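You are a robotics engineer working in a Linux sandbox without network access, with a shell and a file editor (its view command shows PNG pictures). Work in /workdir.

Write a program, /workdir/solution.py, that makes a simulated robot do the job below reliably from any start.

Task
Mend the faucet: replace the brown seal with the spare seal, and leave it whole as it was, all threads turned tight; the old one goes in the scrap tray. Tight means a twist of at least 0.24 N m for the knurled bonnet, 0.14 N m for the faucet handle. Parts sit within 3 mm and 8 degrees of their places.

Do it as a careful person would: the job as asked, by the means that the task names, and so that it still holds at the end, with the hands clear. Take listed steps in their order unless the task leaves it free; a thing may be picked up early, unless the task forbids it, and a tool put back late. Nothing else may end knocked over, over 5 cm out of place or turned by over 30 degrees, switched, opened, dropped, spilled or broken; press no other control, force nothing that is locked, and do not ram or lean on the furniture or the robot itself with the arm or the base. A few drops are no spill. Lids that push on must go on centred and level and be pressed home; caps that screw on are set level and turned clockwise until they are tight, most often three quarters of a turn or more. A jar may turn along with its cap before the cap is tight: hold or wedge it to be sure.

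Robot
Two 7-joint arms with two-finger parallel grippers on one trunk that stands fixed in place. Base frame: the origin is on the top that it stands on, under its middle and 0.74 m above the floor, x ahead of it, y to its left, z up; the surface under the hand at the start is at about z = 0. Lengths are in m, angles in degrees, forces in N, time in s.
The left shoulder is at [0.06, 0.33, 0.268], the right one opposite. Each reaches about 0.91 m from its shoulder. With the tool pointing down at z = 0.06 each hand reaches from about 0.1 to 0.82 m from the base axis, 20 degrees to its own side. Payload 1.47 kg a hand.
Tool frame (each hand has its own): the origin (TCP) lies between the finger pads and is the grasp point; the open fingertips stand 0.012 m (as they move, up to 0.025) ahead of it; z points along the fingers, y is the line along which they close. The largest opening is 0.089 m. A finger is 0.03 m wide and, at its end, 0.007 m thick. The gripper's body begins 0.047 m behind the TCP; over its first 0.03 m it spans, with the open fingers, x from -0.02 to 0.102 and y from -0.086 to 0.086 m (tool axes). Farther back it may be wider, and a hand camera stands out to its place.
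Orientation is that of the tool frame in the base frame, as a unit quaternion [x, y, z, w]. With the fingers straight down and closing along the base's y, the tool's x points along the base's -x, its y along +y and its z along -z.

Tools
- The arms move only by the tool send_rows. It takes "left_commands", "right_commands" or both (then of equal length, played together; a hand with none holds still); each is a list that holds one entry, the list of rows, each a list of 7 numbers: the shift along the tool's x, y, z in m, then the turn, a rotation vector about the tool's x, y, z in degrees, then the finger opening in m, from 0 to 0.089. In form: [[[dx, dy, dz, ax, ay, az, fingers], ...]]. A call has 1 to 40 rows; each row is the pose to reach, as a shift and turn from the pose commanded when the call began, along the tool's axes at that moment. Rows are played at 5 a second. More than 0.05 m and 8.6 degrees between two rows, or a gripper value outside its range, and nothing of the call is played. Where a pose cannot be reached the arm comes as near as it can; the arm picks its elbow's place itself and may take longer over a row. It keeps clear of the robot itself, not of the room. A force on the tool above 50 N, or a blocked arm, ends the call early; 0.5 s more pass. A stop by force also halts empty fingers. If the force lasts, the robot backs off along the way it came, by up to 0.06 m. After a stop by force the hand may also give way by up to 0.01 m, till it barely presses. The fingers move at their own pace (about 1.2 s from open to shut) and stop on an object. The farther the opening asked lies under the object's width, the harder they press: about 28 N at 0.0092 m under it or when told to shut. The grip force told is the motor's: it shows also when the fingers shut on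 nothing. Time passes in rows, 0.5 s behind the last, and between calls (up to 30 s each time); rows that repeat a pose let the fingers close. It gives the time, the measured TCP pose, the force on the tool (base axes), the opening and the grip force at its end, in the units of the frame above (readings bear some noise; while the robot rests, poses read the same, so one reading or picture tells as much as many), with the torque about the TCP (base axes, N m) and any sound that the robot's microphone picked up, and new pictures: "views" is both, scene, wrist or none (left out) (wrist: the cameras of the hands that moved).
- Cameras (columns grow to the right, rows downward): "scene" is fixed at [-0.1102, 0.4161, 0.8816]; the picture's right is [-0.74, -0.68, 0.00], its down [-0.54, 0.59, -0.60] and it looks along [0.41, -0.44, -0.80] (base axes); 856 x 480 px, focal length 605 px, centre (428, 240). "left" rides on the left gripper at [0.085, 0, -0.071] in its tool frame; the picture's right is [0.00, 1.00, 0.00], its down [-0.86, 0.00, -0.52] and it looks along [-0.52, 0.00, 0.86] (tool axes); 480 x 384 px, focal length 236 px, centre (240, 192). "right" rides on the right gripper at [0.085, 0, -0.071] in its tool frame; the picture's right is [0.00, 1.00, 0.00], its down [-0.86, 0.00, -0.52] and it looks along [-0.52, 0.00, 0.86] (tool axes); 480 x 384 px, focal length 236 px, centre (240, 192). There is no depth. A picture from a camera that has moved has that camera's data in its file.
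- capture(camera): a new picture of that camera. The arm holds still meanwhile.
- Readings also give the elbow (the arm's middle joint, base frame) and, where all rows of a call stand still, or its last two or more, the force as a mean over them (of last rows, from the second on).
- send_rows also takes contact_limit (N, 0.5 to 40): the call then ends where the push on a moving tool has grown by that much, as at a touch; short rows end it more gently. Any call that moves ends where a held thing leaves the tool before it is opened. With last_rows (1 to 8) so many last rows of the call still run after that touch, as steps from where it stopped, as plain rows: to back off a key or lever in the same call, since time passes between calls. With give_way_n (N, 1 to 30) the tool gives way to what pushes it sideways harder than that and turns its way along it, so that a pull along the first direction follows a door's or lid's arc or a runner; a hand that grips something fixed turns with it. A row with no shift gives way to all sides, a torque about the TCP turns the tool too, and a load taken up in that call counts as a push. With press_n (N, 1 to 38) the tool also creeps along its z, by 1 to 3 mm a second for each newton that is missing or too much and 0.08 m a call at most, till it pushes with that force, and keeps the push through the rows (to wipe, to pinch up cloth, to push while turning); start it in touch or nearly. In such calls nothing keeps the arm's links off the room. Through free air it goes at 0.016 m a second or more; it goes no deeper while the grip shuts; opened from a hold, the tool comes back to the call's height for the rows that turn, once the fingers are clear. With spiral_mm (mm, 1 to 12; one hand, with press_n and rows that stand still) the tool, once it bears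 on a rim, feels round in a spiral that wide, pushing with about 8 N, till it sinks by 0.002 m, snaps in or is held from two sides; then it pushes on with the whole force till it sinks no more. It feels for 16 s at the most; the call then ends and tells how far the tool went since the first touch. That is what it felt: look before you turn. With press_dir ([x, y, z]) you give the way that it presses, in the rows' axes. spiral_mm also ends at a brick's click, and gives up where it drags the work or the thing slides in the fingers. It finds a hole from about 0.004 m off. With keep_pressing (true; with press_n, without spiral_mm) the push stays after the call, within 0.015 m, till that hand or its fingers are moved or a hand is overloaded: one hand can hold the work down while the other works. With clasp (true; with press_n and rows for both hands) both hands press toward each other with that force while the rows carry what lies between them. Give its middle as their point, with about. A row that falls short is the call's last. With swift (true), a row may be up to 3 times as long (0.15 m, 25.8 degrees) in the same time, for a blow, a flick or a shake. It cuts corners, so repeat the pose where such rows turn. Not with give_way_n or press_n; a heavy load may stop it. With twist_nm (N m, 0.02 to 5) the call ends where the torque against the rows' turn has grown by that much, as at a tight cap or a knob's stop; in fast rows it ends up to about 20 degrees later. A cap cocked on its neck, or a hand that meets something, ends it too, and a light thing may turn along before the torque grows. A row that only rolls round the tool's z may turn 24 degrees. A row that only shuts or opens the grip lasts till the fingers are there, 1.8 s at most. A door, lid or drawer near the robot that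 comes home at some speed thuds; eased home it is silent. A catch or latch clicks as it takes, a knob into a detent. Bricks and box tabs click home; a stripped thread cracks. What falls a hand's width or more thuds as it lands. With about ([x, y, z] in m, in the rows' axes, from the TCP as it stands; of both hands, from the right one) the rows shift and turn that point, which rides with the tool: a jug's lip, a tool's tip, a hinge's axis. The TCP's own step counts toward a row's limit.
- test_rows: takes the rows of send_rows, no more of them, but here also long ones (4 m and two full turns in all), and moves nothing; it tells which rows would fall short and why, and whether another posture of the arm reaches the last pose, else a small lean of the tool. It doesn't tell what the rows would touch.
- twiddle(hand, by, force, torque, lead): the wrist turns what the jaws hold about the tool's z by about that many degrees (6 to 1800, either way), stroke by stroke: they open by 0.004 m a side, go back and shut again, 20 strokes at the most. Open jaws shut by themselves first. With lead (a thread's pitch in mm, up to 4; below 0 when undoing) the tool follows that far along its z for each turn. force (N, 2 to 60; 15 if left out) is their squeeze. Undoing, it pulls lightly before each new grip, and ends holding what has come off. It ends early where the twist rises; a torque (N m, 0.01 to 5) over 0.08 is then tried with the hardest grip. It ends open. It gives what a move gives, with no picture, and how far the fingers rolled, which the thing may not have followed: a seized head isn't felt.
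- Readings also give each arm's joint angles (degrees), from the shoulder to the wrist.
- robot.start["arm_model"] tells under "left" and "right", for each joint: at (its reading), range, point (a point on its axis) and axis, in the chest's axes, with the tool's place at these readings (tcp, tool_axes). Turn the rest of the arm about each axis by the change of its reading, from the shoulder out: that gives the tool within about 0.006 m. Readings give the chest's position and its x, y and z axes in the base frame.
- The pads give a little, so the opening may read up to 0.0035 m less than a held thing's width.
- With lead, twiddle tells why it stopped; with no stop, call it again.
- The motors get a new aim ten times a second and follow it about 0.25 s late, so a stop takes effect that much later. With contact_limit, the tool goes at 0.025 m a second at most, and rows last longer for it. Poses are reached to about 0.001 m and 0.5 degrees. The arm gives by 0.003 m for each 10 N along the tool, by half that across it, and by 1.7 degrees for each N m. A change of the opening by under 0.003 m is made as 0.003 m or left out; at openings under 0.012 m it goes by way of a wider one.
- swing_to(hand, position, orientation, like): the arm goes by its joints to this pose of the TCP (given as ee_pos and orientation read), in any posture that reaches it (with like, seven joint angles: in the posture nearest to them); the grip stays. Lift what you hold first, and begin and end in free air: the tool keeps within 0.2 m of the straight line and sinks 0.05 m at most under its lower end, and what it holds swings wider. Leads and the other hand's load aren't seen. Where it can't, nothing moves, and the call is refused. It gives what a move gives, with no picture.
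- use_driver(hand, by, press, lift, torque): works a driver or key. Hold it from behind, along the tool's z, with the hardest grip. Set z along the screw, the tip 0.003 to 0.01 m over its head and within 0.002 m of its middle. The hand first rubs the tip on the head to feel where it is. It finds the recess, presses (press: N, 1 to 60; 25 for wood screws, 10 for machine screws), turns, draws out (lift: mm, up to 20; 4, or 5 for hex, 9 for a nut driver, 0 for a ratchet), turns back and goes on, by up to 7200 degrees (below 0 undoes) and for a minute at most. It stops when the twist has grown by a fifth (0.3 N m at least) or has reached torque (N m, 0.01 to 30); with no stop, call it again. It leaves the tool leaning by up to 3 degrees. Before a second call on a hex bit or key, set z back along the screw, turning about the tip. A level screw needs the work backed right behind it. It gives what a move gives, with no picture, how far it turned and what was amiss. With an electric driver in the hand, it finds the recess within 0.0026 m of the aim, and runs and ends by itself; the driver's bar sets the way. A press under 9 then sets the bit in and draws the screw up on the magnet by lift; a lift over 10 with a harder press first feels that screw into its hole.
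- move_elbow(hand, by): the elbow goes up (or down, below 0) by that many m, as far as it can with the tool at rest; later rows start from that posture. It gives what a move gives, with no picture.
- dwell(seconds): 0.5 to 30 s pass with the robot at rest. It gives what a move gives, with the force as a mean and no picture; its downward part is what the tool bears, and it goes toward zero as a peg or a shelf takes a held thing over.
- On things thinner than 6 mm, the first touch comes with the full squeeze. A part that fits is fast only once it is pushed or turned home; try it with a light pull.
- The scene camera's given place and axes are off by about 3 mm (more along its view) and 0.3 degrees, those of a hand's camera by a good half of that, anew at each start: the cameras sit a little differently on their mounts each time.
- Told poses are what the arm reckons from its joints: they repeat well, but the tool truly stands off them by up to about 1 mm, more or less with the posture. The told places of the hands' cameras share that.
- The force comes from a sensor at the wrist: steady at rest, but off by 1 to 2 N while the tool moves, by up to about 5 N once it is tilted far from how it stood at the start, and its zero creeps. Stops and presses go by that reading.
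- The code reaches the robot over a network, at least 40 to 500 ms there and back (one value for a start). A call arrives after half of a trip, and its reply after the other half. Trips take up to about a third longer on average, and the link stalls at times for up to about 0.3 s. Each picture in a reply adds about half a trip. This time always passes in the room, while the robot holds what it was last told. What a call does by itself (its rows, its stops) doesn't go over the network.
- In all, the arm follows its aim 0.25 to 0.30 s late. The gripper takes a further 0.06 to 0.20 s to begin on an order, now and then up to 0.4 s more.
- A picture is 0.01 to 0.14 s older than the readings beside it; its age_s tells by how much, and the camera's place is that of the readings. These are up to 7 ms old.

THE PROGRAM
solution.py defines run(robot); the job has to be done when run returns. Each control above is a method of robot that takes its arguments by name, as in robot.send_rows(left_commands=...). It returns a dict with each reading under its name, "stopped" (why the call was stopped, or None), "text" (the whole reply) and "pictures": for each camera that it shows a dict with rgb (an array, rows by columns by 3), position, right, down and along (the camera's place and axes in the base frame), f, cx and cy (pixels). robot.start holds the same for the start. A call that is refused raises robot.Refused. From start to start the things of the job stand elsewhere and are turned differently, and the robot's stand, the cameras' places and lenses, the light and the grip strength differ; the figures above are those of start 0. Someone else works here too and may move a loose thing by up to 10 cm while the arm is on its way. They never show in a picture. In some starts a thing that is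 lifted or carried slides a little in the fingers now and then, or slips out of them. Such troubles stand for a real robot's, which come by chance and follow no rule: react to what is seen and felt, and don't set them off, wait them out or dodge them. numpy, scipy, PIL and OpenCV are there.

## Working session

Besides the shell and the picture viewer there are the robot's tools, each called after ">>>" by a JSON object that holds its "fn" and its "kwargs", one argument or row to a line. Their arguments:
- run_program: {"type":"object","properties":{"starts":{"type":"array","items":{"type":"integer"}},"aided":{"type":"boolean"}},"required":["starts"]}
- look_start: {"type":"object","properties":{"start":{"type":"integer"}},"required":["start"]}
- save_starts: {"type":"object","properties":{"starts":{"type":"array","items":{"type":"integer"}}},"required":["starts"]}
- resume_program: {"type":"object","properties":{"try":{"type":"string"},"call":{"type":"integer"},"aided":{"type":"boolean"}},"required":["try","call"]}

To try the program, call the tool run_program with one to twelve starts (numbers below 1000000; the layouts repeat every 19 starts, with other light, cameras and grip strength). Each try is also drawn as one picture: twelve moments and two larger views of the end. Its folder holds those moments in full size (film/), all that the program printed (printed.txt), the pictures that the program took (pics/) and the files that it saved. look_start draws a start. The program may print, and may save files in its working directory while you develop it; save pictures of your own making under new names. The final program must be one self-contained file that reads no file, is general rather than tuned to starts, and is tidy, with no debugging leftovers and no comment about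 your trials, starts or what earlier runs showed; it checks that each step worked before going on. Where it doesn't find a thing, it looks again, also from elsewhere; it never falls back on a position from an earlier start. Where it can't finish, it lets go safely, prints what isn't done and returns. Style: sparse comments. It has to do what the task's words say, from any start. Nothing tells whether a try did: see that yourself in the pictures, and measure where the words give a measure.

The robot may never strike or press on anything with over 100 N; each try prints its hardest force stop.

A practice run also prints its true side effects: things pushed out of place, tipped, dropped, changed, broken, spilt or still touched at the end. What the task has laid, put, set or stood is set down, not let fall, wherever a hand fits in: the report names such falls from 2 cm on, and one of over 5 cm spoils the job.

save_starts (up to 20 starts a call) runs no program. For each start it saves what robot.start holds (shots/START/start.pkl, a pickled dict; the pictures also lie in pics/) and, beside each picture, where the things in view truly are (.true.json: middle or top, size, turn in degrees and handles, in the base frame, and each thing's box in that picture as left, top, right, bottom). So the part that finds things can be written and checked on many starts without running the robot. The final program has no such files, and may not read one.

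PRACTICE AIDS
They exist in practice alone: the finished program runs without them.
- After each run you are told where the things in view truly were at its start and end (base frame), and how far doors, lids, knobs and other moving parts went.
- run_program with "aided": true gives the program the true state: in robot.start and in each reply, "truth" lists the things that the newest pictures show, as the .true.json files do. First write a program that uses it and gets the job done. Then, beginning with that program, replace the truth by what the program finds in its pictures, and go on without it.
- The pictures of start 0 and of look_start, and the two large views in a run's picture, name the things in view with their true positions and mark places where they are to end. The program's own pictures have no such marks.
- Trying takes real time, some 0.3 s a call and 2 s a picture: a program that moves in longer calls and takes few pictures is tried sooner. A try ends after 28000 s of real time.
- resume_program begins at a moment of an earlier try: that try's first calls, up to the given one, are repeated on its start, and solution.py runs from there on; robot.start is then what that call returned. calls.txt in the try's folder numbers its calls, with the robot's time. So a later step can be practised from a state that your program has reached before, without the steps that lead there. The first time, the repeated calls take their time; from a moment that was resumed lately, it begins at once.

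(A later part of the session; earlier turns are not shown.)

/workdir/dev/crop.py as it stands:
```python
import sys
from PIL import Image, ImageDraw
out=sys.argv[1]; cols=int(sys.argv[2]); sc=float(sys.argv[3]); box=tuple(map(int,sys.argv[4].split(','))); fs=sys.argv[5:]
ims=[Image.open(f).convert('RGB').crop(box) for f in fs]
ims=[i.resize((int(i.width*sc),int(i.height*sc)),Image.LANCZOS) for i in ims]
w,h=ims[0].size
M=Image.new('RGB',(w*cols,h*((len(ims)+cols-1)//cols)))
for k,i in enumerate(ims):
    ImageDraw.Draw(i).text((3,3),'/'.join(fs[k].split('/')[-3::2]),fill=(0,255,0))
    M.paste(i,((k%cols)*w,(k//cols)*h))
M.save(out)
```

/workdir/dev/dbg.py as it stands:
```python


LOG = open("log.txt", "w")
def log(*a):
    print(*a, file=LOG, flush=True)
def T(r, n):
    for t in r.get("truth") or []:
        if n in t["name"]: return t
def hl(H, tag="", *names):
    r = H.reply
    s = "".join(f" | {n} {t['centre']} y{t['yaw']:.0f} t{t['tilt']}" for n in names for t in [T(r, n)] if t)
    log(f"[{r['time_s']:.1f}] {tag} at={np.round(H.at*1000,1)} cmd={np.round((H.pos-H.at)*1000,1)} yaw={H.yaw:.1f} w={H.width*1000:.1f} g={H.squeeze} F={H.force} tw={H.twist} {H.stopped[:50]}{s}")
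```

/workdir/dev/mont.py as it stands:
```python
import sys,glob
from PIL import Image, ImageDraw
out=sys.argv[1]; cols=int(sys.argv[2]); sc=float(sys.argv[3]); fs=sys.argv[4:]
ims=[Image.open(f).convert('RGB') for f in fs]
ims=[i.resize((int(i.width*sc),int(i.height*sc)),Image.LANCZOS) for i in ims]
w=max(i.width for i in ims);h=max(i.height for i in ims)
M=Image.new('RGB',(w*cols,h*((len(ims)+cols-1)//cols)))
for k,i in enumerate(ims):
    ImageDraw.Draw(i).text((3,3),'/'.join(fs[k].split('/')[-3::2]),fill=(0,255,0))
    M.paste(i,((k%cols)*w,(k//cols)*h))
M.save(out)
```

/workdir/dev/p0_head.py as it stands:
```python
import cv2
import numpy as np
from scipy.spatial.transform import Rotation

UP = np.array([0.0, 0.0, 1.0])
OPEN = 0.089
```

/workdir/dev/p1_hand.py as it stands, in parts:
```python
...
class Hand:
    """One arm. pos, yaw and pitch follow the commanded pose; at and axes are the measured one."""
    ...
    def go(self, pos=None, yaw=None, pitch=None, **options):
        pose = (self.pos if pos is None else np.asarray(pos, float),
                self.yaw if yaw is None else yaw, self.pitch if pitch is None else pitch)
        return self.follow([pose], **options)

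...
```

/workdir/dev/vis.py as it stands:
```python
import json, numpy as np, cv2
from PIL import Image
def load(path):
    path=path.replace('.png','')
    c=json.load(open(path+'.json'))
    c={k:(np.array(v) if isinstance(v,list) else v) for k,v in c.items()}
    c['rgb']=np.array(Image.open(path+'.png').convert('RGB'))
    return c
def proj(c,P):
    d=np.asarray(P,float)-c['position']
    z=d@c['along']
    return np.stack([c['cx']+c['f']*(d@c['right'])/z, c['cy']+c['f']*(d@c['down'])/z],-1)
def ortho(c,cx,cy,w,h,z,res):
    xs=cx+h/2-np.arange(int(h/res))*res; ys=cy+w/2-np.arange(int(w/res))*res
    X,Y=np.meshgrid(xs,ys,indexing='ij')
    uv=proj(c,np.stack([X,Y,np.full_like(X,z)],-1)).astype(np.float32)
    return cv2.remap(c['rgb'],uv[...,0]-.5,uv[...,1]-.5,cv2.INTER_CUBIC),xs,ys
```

View /workdir/pics/m.png

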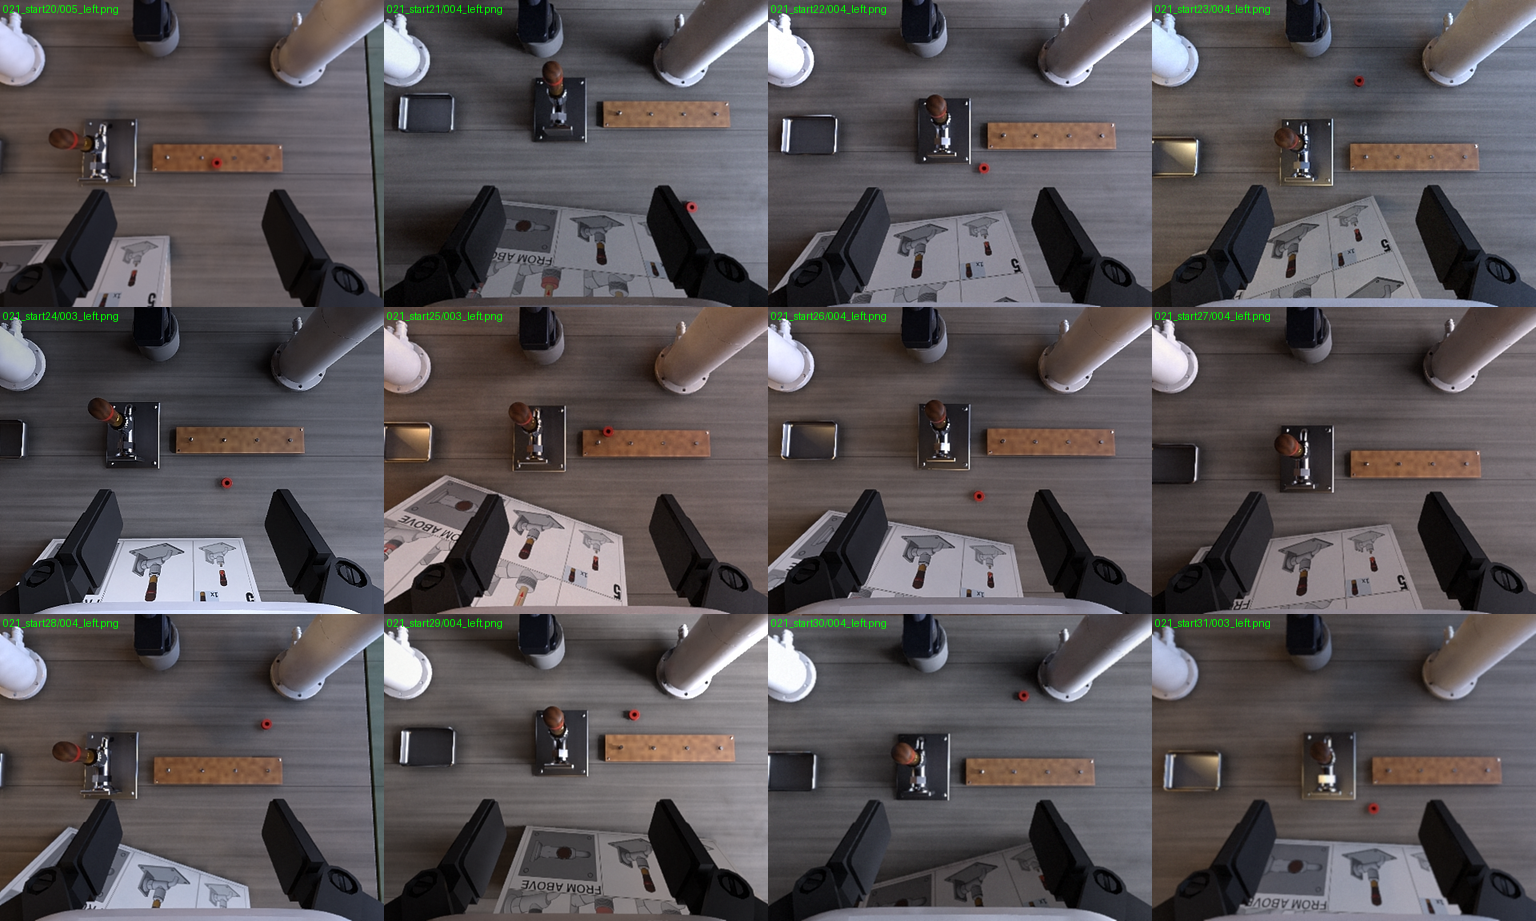

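```bash
cd /workdir; head -c 1500 runs/021_start21/calls.txt; echo; grep -n "left_commands" runs/021_start21/calls.txt | sed -n 3,3p | cut -c1-100
```

```text
1 3.8 s send_rows
2 5.8 s send_rows
3 8.2 s send_rows
4 10.2 s send_rows
5 12.6 s send_rows
6 13.9 s send_rows
7 15.7 s send_rows
8 17.3 s send_rows
9 18.5 s send_rows
10 19.6 s send_rows
11 20.8 s send_rows
12 22.0 s send_rows
13 23.2 s send_rows
14 24.4 s send_rows
15 26.8 s send_rows
16 28.5 s send_rows
17 30.0 s send_rows
18 31.2 s send_rows
19 32.4 s send_rows
20 33.5 s send_rows
21 34.7 s send_rows
22 35.9 s send_rows
23 37.1 s send_rows
24 39.5 s send_rows
25 40.9 s send_rows
26 41.3 s test_rows
27 44.9 s send_rows
28 47.0 s send_rows
29 50.0 s send_rows
30 52.5 s send_rows
31 54.1 s send_rows
```

```bash
cd /workdir; cat > dev/e3.py <<'E'

def run(robot):
    L = Hand(robot, "left"); R=Hand(robot,"right")
    ok=R.go([0.25,-0.58,0.33],0,0); log(R.reply["right_elbow"],R.joints)
    for y in (0.33,0.08,-0.17):
        ok=L.go([0.34,y,0.33],0,35,opening=OPEN); hl(L,f"survey {ok}"); log(L.reply["left_elbow"],L.joints)
        if not ok: log(L.reply["text"][-500:])
    for p,yaw in (([0.2,-0.58,0.33],0),([0.1,-0.62,0.33],-45),([0.1,-0.62,0.33],90)):
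        ok=R.go(p,yaw,0); log(ok,R.reply["right_elbow"],R.joints)
        ok=L.go([0.34,-0.3,0.33],0,35); hl(L,f"survey {ok}")
        if not ok: log(L.reply["text"][-300:])
        ok=L.go([0.25,-0.32,0.2],0,0); hl(L,f"low {ok}")
        if not ok: log(L.reply["text"][-300:])
        L.go([0.34,0,0.33],0,35)
E
cat dev/p0_head.py dev/p1_hand.py dev/dbg.py dev/e3.py > solution.py
```

```text
(no output)
```

>>> {"fn": "run_program", "kwargs": {
  "starts": [21],
  "aided": true
}}

```text
start 21: the program ran to its end; ended at 28 s after 16 calls; force stops 0; side effects: none; picture: runs/023_start21/film.png
truly, at the start (base frame, m): spare seal middle [0.401, 0.34, 0.005], turned -166.0 degrees; knurled bonnet middle [0.17, 0.045, 0.08], turned -90.0 degrees; faucet handle middle [0.17, 0.045, 0.14], turned -90.0 degrees; scrap top [0.19, -0.255, 0.004], turned -90.0 degrees; faucet leaflet middle [0.501, 0.091, 0.133], turned -96.0 degrees
truly, at the end (base frame, m): spare seal middle [0.401, 0.34, 0.005], turned -166.0 degrees; knurled bonnet middle [0.17, 0.045, 0.08], turned -90.0 degrees; faucet handle middle [0.17, 0.045, 0.14], turned -90.0 degrees; scrap top [0.19, -0.255, 0.004], turned -90.0 degrees; faucet leaflet middle [0.501, 0.091, 0.133], turned -96.0 degrees; scrap tray middle [0.19, -0.255, 0.01], turned -90.0 degrees
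```

```bash
cd /workdir; cat runs/023_start21/log.txt | cut -c1-400
```

```text
[-0.079, -0.584, 0.337] [54.6, -84.4, -40.1, 121.9, -53.0, 126.5, -168.4]
[5.8] survey True at=[340.  330.7 330. ] cmd=[ 0.  -0.7  0. ] yaw=0.0 w=88.8 g=0.1 F=[-0.5  0.3 -0.7] tw=0.04 
[0.1019, 0.488, 0.5169] [87.6, -36.2, -66.9, 108.5, -15.5, 118.8, -149.0]
[8.1] survey True at=[340.   79.5 329.9] cmd=[0.  0.5 0.1] yaw=0.0 w=88.8 g=0.0 F=[-0.4  0.3 -0.1] tw=0.04 
[0.1688, 0.3589, 0.544] [137.6, -18.8, -96.3, 97.3, 5.5, 106.3, -134.3]
[10.0] survey False at=[339.4 -69.3 329.6] cmd=[0. 0. 0.] yaw=-0.0 w=88.8 g=0.0 F=[-0.4  0.1 -0.6] tw=0.02 
[0.2989, 0.2959, 0.442] [175.5, -53.2, -91.8, 72.6, -19.4, 108.6, -100.9]
 0.017 m and 0.0 degrees)
right_ee_pos: [0.2501, -0.5796, 0.3311]
right_orientation: [0.0, 1.0, 0.0, 0.0]
right_wrist_force: [-0.4, 0.1, 0.2]
right_ft_torque: [-0.03, -0.07, 0.0]
right_width: 0.0888
right_gripper_force: 0.1
right_joint angles: [54.5, -84.4, -40.1, 121.9, -53.0, 126.4, -168.4]
right_elbow: [-0.079, -0.584, 0.337]
left joints allow a turn about the tool's z of: [80.0, -280.0]
chest position: [0.0, -0.0, 0.2679]
chest axes: [[1.0, -0.0001, 0.0], [0.0001, 1.0, 0.0], [0.0, 0.0, 1.0]]
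True [-0.098, -0.5789, 0.3069] [51.7, -90.9, -34.6, 124.5, -51.5, 133.2, -168.4]
[12.5] survey False at=[340.9 -70.1 330.3] cmd=[0. 0. 0.] yaw=0.1 w=88.8 g=0.1 F=[-0.2  0.1 -0.6] tw=0.01 
88
right_gripper_force: 0.0
right_joint angles: [51.8, -90.7, -34.7, 124.4, -51.4, 133.3, -168.4]
right_elbow: [-0.0979, -0.5791, 0.3082]
left joints allow a turn about the tool's z of: [80.0, -280.0]
chest position: [0.0, -0.0, 0.2679]
chest axes: [[1.0, 0.0, 0.0], [0.0, 1.0, 0.0], [0.0, 0.0, 1.0]]
[13.7] low False at=[338.1 -76.9 325.4] cmd=[0. 0. 0.] yaw=0.8 w=88.8 g=0.1 F=[-0.3  0.1 -0.4] tw=0.02 
88
right_gripper_force: 0.0
right_joint angles: [51.8, -90.7, -34.7, 124.4, -51.4, 133.2, -168.4]
right_elbow: [-0.0979, -0.5791, 0.3082]
left joints allow a turn about the tool's z of: [80.0, -280.0]
chest position: [0.0, -0.0, 0.2679]
chest axes: [[1.0, 0.0, 0.0], [0.0, 1.0, 0.0], [0.0, 0.0, 1.0]]
True [-0.173, -0.5111, 0.3032] [32.1, -91.6, -34.5, 123.5, -52.7, 134.4, -144.6]
[19.0] survey False at=[340.5 -68.8 329.8] cmd=[0. 0. 0.] yaw=0.0 w=88.8 g=0.0 F=[-0.4  0.4 -0.4] tw=0.03 
ht_gripper_force: 0.0
right_joint angles: [32.2, -91.5, -34.5, 123.4, -52.7, 134.5, -144.7]
right_elbow: [-0.1729, -0.512, 0.3028]
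left joints allow a turn about the tool's z of: [80.0, -280.0]
chest position: [0.0, -0.0, 0.2679]
chest axes: [[1.0, -0.0001, 0.0], [0.0001, 1.0, 0.0], [0.0, 0.0, 1.0]]
[20.1] low False at=[340.1 -71.6 328.8] cmd=[0. 0. 0.] yaw=0.4 w=88.8 g=0.1 F=[-0.5  0.1 -0.2] tw=0.01 
ht_gripper_force: 0.1
right_joint angles: [32.2, -91.5, -34.5, 123.5, -52.7, 134.5, -144.7]
right_elbow: [-0.1731, -0.5121, 0.304]
left joints allow a turn about the tool's z of: [80.0, -280.0]
chest position: [0.0, -0.0, 0.2679]
chest axes: [[1.0, -0.0001, 0.0], [0.0001, 1.0, 0.0], [0.0, 0.0, 1.0]]
True [-0.078, -0.5929, 0.245] [58.9, -104.0, -19.4, 118.8, -54.3, 156.8, -175.5]
[25.3] survey False at=[339.7 -68.2 329.5] cmd=[0. 0. 0.] yaw=-0.4 w=88.8 g=0.1 F=[-0.7  0.3 -0.6] tw=0.04 
ht_gripper_force: 0.0
right_joint angles: [58.8, -104.1, -19.3, 118.9, -54.4, 156.8, -175.6]
right_elbow: [-0.078, -0.5929, 0.245]
left joints allow a turn about the tool's z of: [80.0, -280.0]
chest position: [0.0, -0.0, 0.2679]
chest axes: [[1.0, -0.0001, 0.0], [0.0001, 1.0, 0.0], [0.0, 0.0, 1.0]]
[26.4] low False at=[336.4 -75.  324.8] cmd=[0. 0. 0.] yaw=0.0 w=88.8 g=0.1 F=[-0.4  0.3 -0.2] tw=0.03 
888
right_gripper_force: 0.2
right_joint angles: [58.9, -104.0, -19.3, 118.9, -54.3, 156.7, -175.5]
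right_elbow: [-0.078, -0.5929, 0.245]
left joints allow a turn about the tool's z of: [80.0, -280.0]
chest position: [0.0, -0.0, 0.2679]
chest axes: [[1.0, 0.0, 0.0], [0.0, 1.0, 0.0], [0.0, 0.0, 1.0]]
```

```bash
cd /workdir; python3 - <<'E'
import pickle,numpy as np
for s in (0,2):
    d=pickle.load(open(f'shots/{s}/start.pkl','rb'))
    if s==0: print([k for k in d])
    for side in ('left','right'):
        m=d['arm_model'][side]
        if s==0 or side=='left':
            for k,v in m.items(): print(side,k,np.round(v,3).tolist())
    print(d['chest position'],d['chest axes'])
for s in range(19):
    d=pickle.load(open(f'shots/{s}/start.pkl','rb'))
    print(s,d['left_ee_pos'],d['left_joint angles'],d['right_ee_pos'],d['right_joint angles'])
E
```

```text
['stopped', 'text', 'time_s', 'left_ee_pos', 'left_orientation', 'left_wrist_force', 'left_ft_torque', 'left_width', 'left_gripper_force', 'left_joint angles', 'left_elbow', 'right_ee_pos', 'right_orientation', 'right_wrist_force', 'right_ft_torque', 'right_width', 'right_gripper_force', 'right_joint angles', 'right_elbow', 'chest position', 'chest axes', 'pictures', 'arm_model']
left at [67.04, -37.61, -27.31, 122.71, -16.26, 91.64, -135.73]
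left range [[-175.0, 175.0], [-116.0, 118.0], [-175.0, 175.0], [-3.0, 181.0], [-175.0, 175.0], [-95.0, 178.0], [-175.0, 175.0]]
left point [[0.06, 0.33, 0.0], [0.06, 0.33, 0.0], [-0.01, 0.495, 0.232], [0.027, 0.47, 0.261], [0.285, 0.248, 0.345], [0.285, 0.248, 0.345], [0.34, 0.195, 0.248]]
left axis [[0.0, 0.0, -1.0], [0.921, 0.39, 0.0], [0.238, -0.562, -0.792], [0.676, 0.681, -0.28], [-0.715, 0.698, -0.028], [0.699, 0.715, 0.0], [0.0, -0.0, 1.0]]Traceback (most recent call last):
  File "<stdin>", line 8, in <module>
    return _wrapfunc(a, 'round', decimals=decimals, out=out)
    return _wrapit(obj, method, *args, **kwds)
    result = getattr(arr, method)(*args, **kwds)
numpy._core._exceptions._UFuncOutputCastingError: Cannot cast ufunc 'multiply' output from dtype('float64') to dtype('bool') with casting rule 'same_kind'
```

```bash
cd /workdir; python3 - <<'E'
import pickle,numpy as np
d=pickle.load(open(f'shots/0/start.pkl','rb'))
m=d['arm_model']['left']
for k,v in m.items():
    if k not in('at','range','point','axis'): print(k,v)
m=d['arm_model']['right']
for k in('range','point','axis'): print(k,np.round(m[k],3).tolist())
for s in range(0,19,2):
    d=pickle.load(open(f'shots/{s}/start.pkl','rb'))
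    print(s,np.round(d['left_ee_pos'],2),np.round(d['left_joint angles']),np.round(d['right_ee_pos'],2),np.round(d['right_joint angles']),d['arm_model']['left']['point'][0],d['chest position'])
E
```

```text
slides [False, False, False, False, False, False, False]
tcp [0.3397, 0.1947, 0.0978]
tool_axes [[-1.0, 0.001, 0.0003], [0.001, 1.0, 0.0003], [-0.0003, 0.0003, -1.0]]
range [[-175.0, 175.0], [-116.0, 118.0], [-175.0, 175.0], [-3.0, 181.0], [-175.0, 175.0], [-95.0, 178.0], [-175.0, 175.0]]
point [[0.06, -0.33, 0.0], [0.06, -0.33, 0.0], [0.01, -0.395, 0.281], [0.05, -0.364, 0.296], [0.32, -0.147, 0.351], [0.32, -0.147, 0.351], [0.379, -0.099, 0.254]]
axis [[0.0, 0.0, 1.0], [-0.794, 0.608, 0.0], [-0.17, -0.222, 0.96], [-0.632, 0.772, 0.067], [0.769, 0.636, -0.063], [-0.637, 0.771, -0.0], [-0.0, -0.0, -1.0]]
0 [0.34 0.19 0.37] [  67.  -38.  -27.  123.  -16.   92. -136.] [ 0.38 -0.1   0.37] [  53.  -16.  -14.  109.   -4.   86. -140.] [0.06, 0.33, 0.0] [0.0001, -0.0, 0.2678]
2 [0.32 0.22 0.41] [  73.  -43.  -28.  117.  -19.  102. -133.] [ 0.38 -0.1   0.43] [  46.  -14.   -9.   98.   -2.   95. -142.] [0.06, 0.33, 0.0] [0.0001, 0.0, 0.2681]
4 [0.37 0.12 0.37] [  40.  -20.   -5.  114.   -2.   86. -145.] [ 0.34 -0.2   0.37] [  63.  -37.  -25.  123.  -15.   91. -138.] [0.06, 0.33, 0.0] [0.0001, 0.0001, 0.268]
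6 [0.39 0.07 0.35] [  40.  -12.   -1.  109.   -0.   82. -141.] [ 0.34 -0.19  0.43] [  69.  -33.  -27.  110.  -15.  100. -136.] [0.06, 0.33, 0.0] [0.0, -0.0001, 0.268]
8 [0.36 0.16 0.42] [  62.  -26.  -23.  108.  -10.   96. -140.] [ 0.37 -0.14  0.39] [  58.  -23.  -19.  110.   -7.   91. -140.] [0.06, 0.33, 0.0] [-0.0002, -0.0, 0.2679]
10 [0.33 0.21 0.38] [  66.  -40.  -26.  122.  -16.   95. -136.] [ 0.38 -0.08  0.38] [  44.  -14.   -6.  106.   -1.   87. -142.] [0.06, 0.33, 0.0] [0.0003, -0.0001, 0.2681]
12 [0.34 0.19 0.45] [  55.  -29.  -18.  104.   -9.  103. -144.] [ 0.36 -0.15  0.36] [  62.  -26.  -24.  118.  -10.   86. -138.] [0.06, 0.33, 0.0] [0.0001, -0.0001, 0.268]
14 [0.39 0.01 0.4 ] [  35.   -2.    9.   90.    0.   92. -136.] [ 0.31 -0.24  0.44] [  64.  -40.  -23.  111.  -15.  106. -138.] [0.06, 0.33, 0.0] [0.0, -0.0002, 0.268]
16 [0.34 0.19 0.42] [  54.  -31.  -18.  113.   -9.   97. -143.] [ 0.39 -0.07  0.45] [  34.   -8.    4.   89.    1.   99. -142.] [0.06, 0.33, 0.0] [0.0001, -0.0001, 0.2677]
18 [0.39 0.01 0.41] [  38.   -2.    5.   89.    0.   93. -136.] [ 0.37 -0.45  0.37] [-53. -30.  22. 119.  11.  89. 147.] [0.06, 0.33, 0.0] [-0.0001, -0.0001, 0.2679]
```

```bash
cd /workdir; ls runs/020_start0/pics/*left.png; python3 dev/mont.py pics/m.png 4 1 $(ls runs/020_start0/pics/*left.png | tail -2) $(for s in 20 24 30; do ls runs/021_start$s/pics/*left.png | sed -n 5,6p; done) $(for s in 20 24 25 30; do ls runs/021_start$s/pics/*right.png | tail -1; done)
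```

```text
runs/020_start0/pics/000_left.png
runs/020_start0/pics/002_left.png
runs/020_start0/pics/099_left.png
runs/020_start0/pics/237_left.png
runs/020_start0/pics/260_left.png
```

View /workdir/pics/m.png

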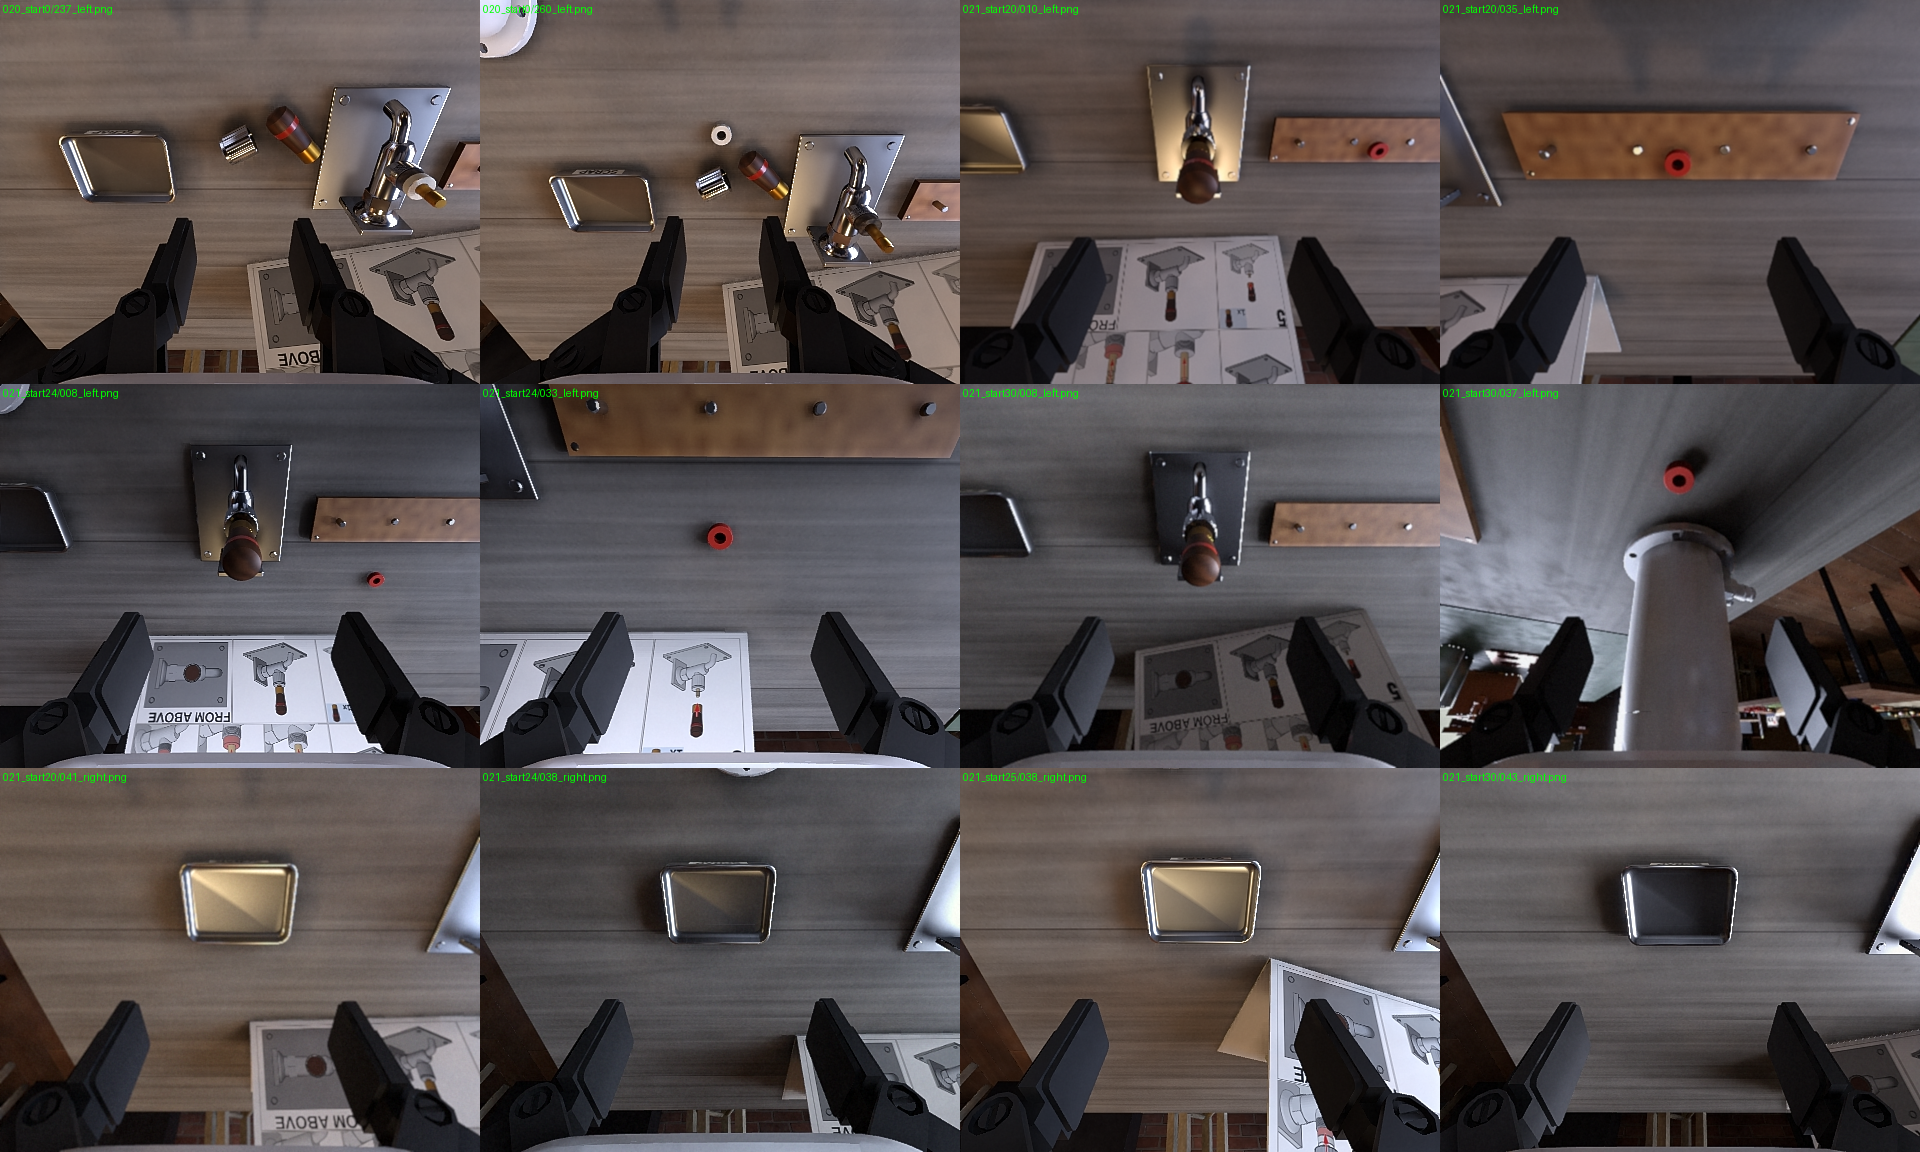

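```bash
cd /workdir; python3 dev/crop.py pics/m.png 2 4 205,90,455,265 runs/020_start0/pics/237_left.png runs/020_start0/pics/260_left.png
```

```text
(no output)
```

View /workdir/pics/m.png

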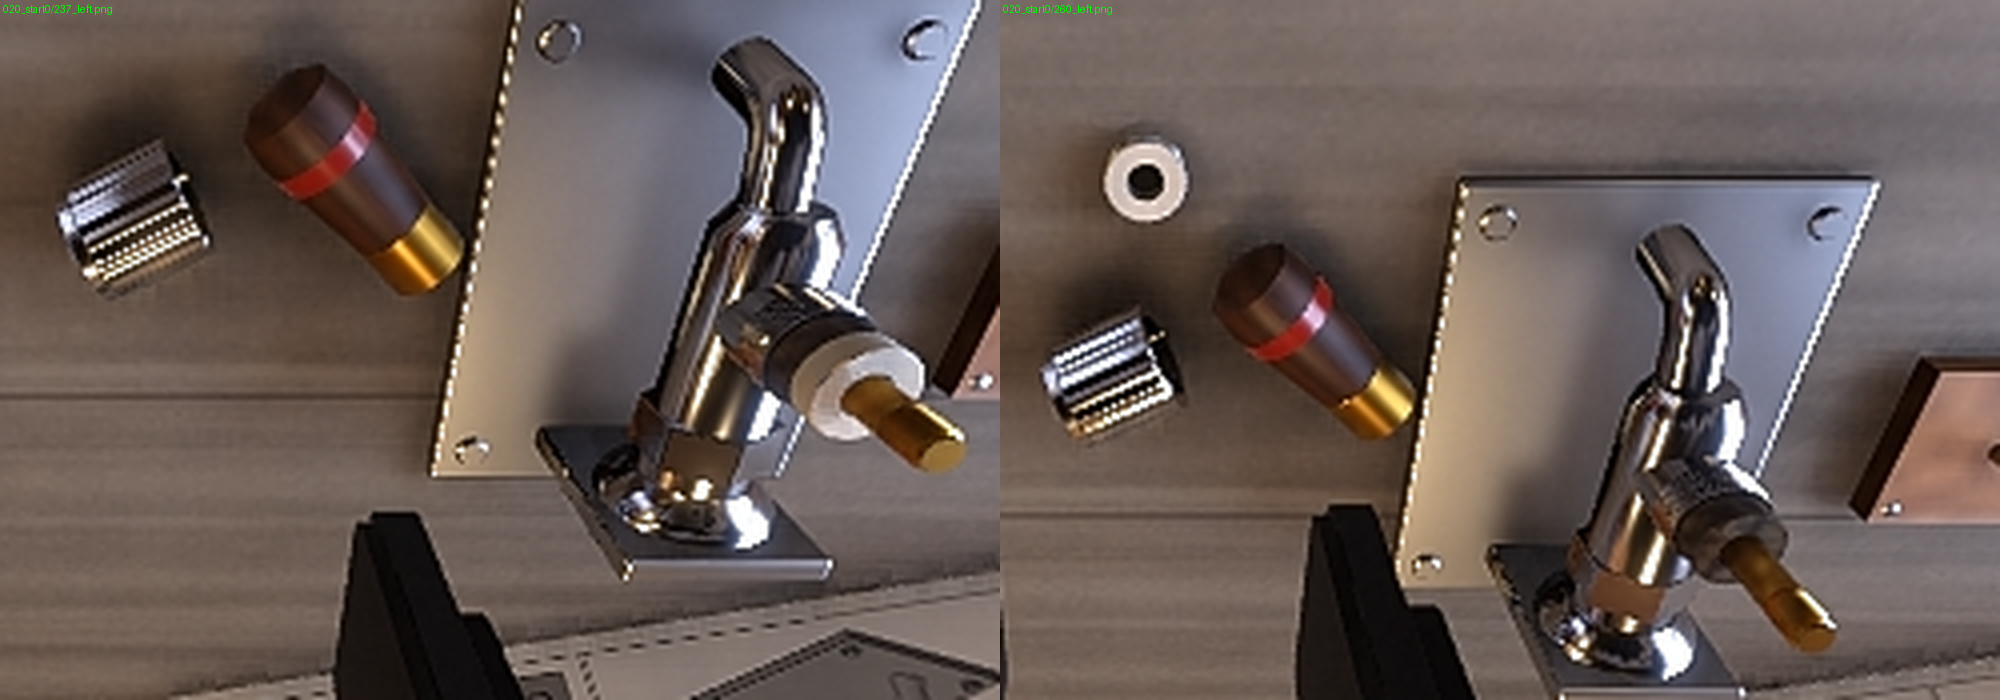

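```bash
cd /workdir; cat > dev/data.py <<'E'
import glob,json,numpy as np,sys
sys.path.insert(0,'/workdir/dev')
from vis import load,proj
def survey_sets():
    for d in sorted(glob.glob('/workdir/runs/02[12]_start*')):
        L=sorted(glob.glob(d+'/pics/*_left.png'))[1:]; R=sorted(glob.glob(d+'/pics/*_right.png'))[1:]
        yield d[-2:],json.load(open(d+'/seen.json')),[load(p) for p in L],[load(p) for p in R]
E
python3 - <<'E'
import sys; sys.path.insert(0,'dev')
from data import *
import cv2
def tone(p):
    t=np.log(cv2.GaussianBlur(p['rgb'].astype(np.float32),(0,0),0.7)+8); m=np.median(t[:227:3,::3].reshape(-1,3),0); t=t-m
    return np.dstack([t.mean(2),t[...,0]-t[...,1],t[...,1]-t[...,2]]),m
def at(T,p,P):
    u,v=proj(p,P); return T[int(v),int(u)]
for s,seen,L,R in survey_sets():
    f=np.array(seen['faucet handle']['centre']); sp=np.array(seen['spare seal']['centre'])
    T,m=tone(L[1]); T3,_=tone(L[3]); T4,_=tone(L[4])
    u,v=proj(L[4],sp).astype(int); w=T4[v-16:v+16,u-16:u+16].reshape(-1,3); w=w[w[:,1]>np.percentile(w[:,1],70)]
    u,v=proj(L[1],sp).astype(int); w1=T[v-8:v+8,u-8:u+8].reshape(-1,3); w1=w1[w1[:,1]>=np.percentile(w1[:,1],75)]
    r=lambda a:' '.join(f'{x:5.2f}' for x in a)
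    print(s,np.exp(m).astype(int),'sp',r(np.median(w,0)),'|far',r(np.median(w1,0)),'|head',r(at(T3,L[3],[f[0],f[1],.172])),'|band',r(at(T3,L[3],[f[0]-.015,f[1],.153])),'|board',r(at(T,L[1],[f[0]+.005,f[1]+.17,.01])))
p=load('runs/020_start0/pics/237_left.png')
from vis import ortho
im,xs,ys=ortho(p,0.248,-0.054,0.09,0.09,0.014,0.0001)
im2,_,_=ortho(p,0.258,-0.114,0.09,0.09,0.0175,0.0001)
for I in(im,im2):
    for k in range(0,900,100): I[k,:]=(0,255,0); I[:,k]=(0,255,0)
cv2.imwrite('pics/m.png',np.hstack([im,im2])[...,::-1])
E
```

```text
20 [95 84 82] sp -0.34  1.15  0.12 |far -0.43  1.09  0.09 |head -0.47  0.27  0.27 |band -0.88  0.49  0.02 |board -0.06  0.30  0.35
21 [93 92 96] sp -0.43  1.21  0.13 |far -0.68  0.93 -0.03 |head -0.65  0.37  0.28 |band -0.75  0.36 -0.01 |board  0.14  0.27  0.27
22 [95 92 96] sp -0.33  1.17  0.07 |far -0.30  1.05  0.08 |head -0.65  0.38  0.26 |band -1.04  0.39  0.12 |board  0.12  0.27  0.30
23 [99 95 95] sp -0.33  1.17  0.13 |far -0.72  1.06  0.03 |head -0.51  0.28  0.30 |band -0.98  0.52  0.06 |board  0.04  0.26  0.23
24 [68 67 71] sp -0.34  1.13  0.10 |far -0.25  1.01  0.06 |head -0.60  0.37  0.28 |band -0.81  0.37  0.14 |board  0.15  0.29  0.36
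25 [97 81 74] sp -0.33  1.19  0.10 |far -0.57  1.07  0.03 |head -0.64  0.31  0.34 |band -1.04  0.41  0.09 |board -0.12  0.37  0.22
26 [93 83 79] sp -0.40  1.19  0.15 |far -0.44  1.09  0.06 |head -0.39  0.32  0.26 |band -0.51  0.59 -0.02 |board  0.09  0.24  0.24
27 [88 79 78] sp -0.44  1.22  0.13 |far -1.62  0.04 -0.06 |head -0.69  0.39  0.29 |band -0.62  0.60  0.03 |board  0.13  0.27  0.30
28 [93 85 84] sp -0.31  1.15  0.10 |far -0.51  1.04 -0.01 |head -0.38  0.25  0.28 |band -0.61  0.59 -0.03 |board -0.06  0.30  0.35
29 [107 101  99] sp -0.17  1.12  0.07 |far -0.42  1.05  0.05 |head -0.83  0.40  0.27 |band -0.82  0.35 -0.02 |board  0.19  0.26  0.28
30 [97 95 97] sp -1.22  1.09  0.06 |far -0.67  1.06  0.04 |head -0.57  0.41  0.24 |band -0.92  0.38  0.12 |board  0.04  0.26  0.28
31 [85 77 75] sp -0.33  1.09  0.10 |far -0.31  1.06  0.04 |head -0.59  0.28  0.33 |band -0.71  0.61  0.01 |board  0.10  0.25  0.22
32 [114 109 103] sp -0.22  1.04  0.06 |far -0.38  1.01  0.16 |head -0.06  0.11  0.13 |band -0.75  0.46  0.05 |board -0.02  0.27  0.31
33 [82 79 86] sp -0.34  1.14  0.07 |far -0.17  1.03  0.09 |head -0.57  0.36  0.27 |band -0.48  0.58  0.02 |board  0.02  0.28  0.33
34 [96 88 88] sp -0.46  1.23  0.11 |far -0.92  1.21  0.04 |head -0.56  0.33  0.33 |band -0.79  0.48  0.01 |board  0.03  0.24  0.28
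35 [90 80 80] sp -0.38  1.18  0.11 |far -0.73  1.04 -0.01 |head -0.80  0.38  0.29 |band -0.94  0.47  0.04 |board  0.17  0.26  0.24
36 [114 101  94] sp -0.31  1.09  0.10 |far -0.47  1.02  0.02 |head -0.23  0.22  0.26 |band -0.74  0.50  0.07 |board  0.08  0.23  0.20
37 [84 85 89] sp -0.46  1.08  0.02 |far -0.77  1.18  0.06 |head -0.70  0.33  0.29 |band -0.56  0.51 -0.01 |board  0.01  0.31  0.36
38 [100  86  84] sp -0.40  1.19  0.12 |far -0.90  1.05 -0.02 |head -0.51  0.36  0.25 |band -0.90  0.41  0.09 |board  0.09  0.22  0.23
```

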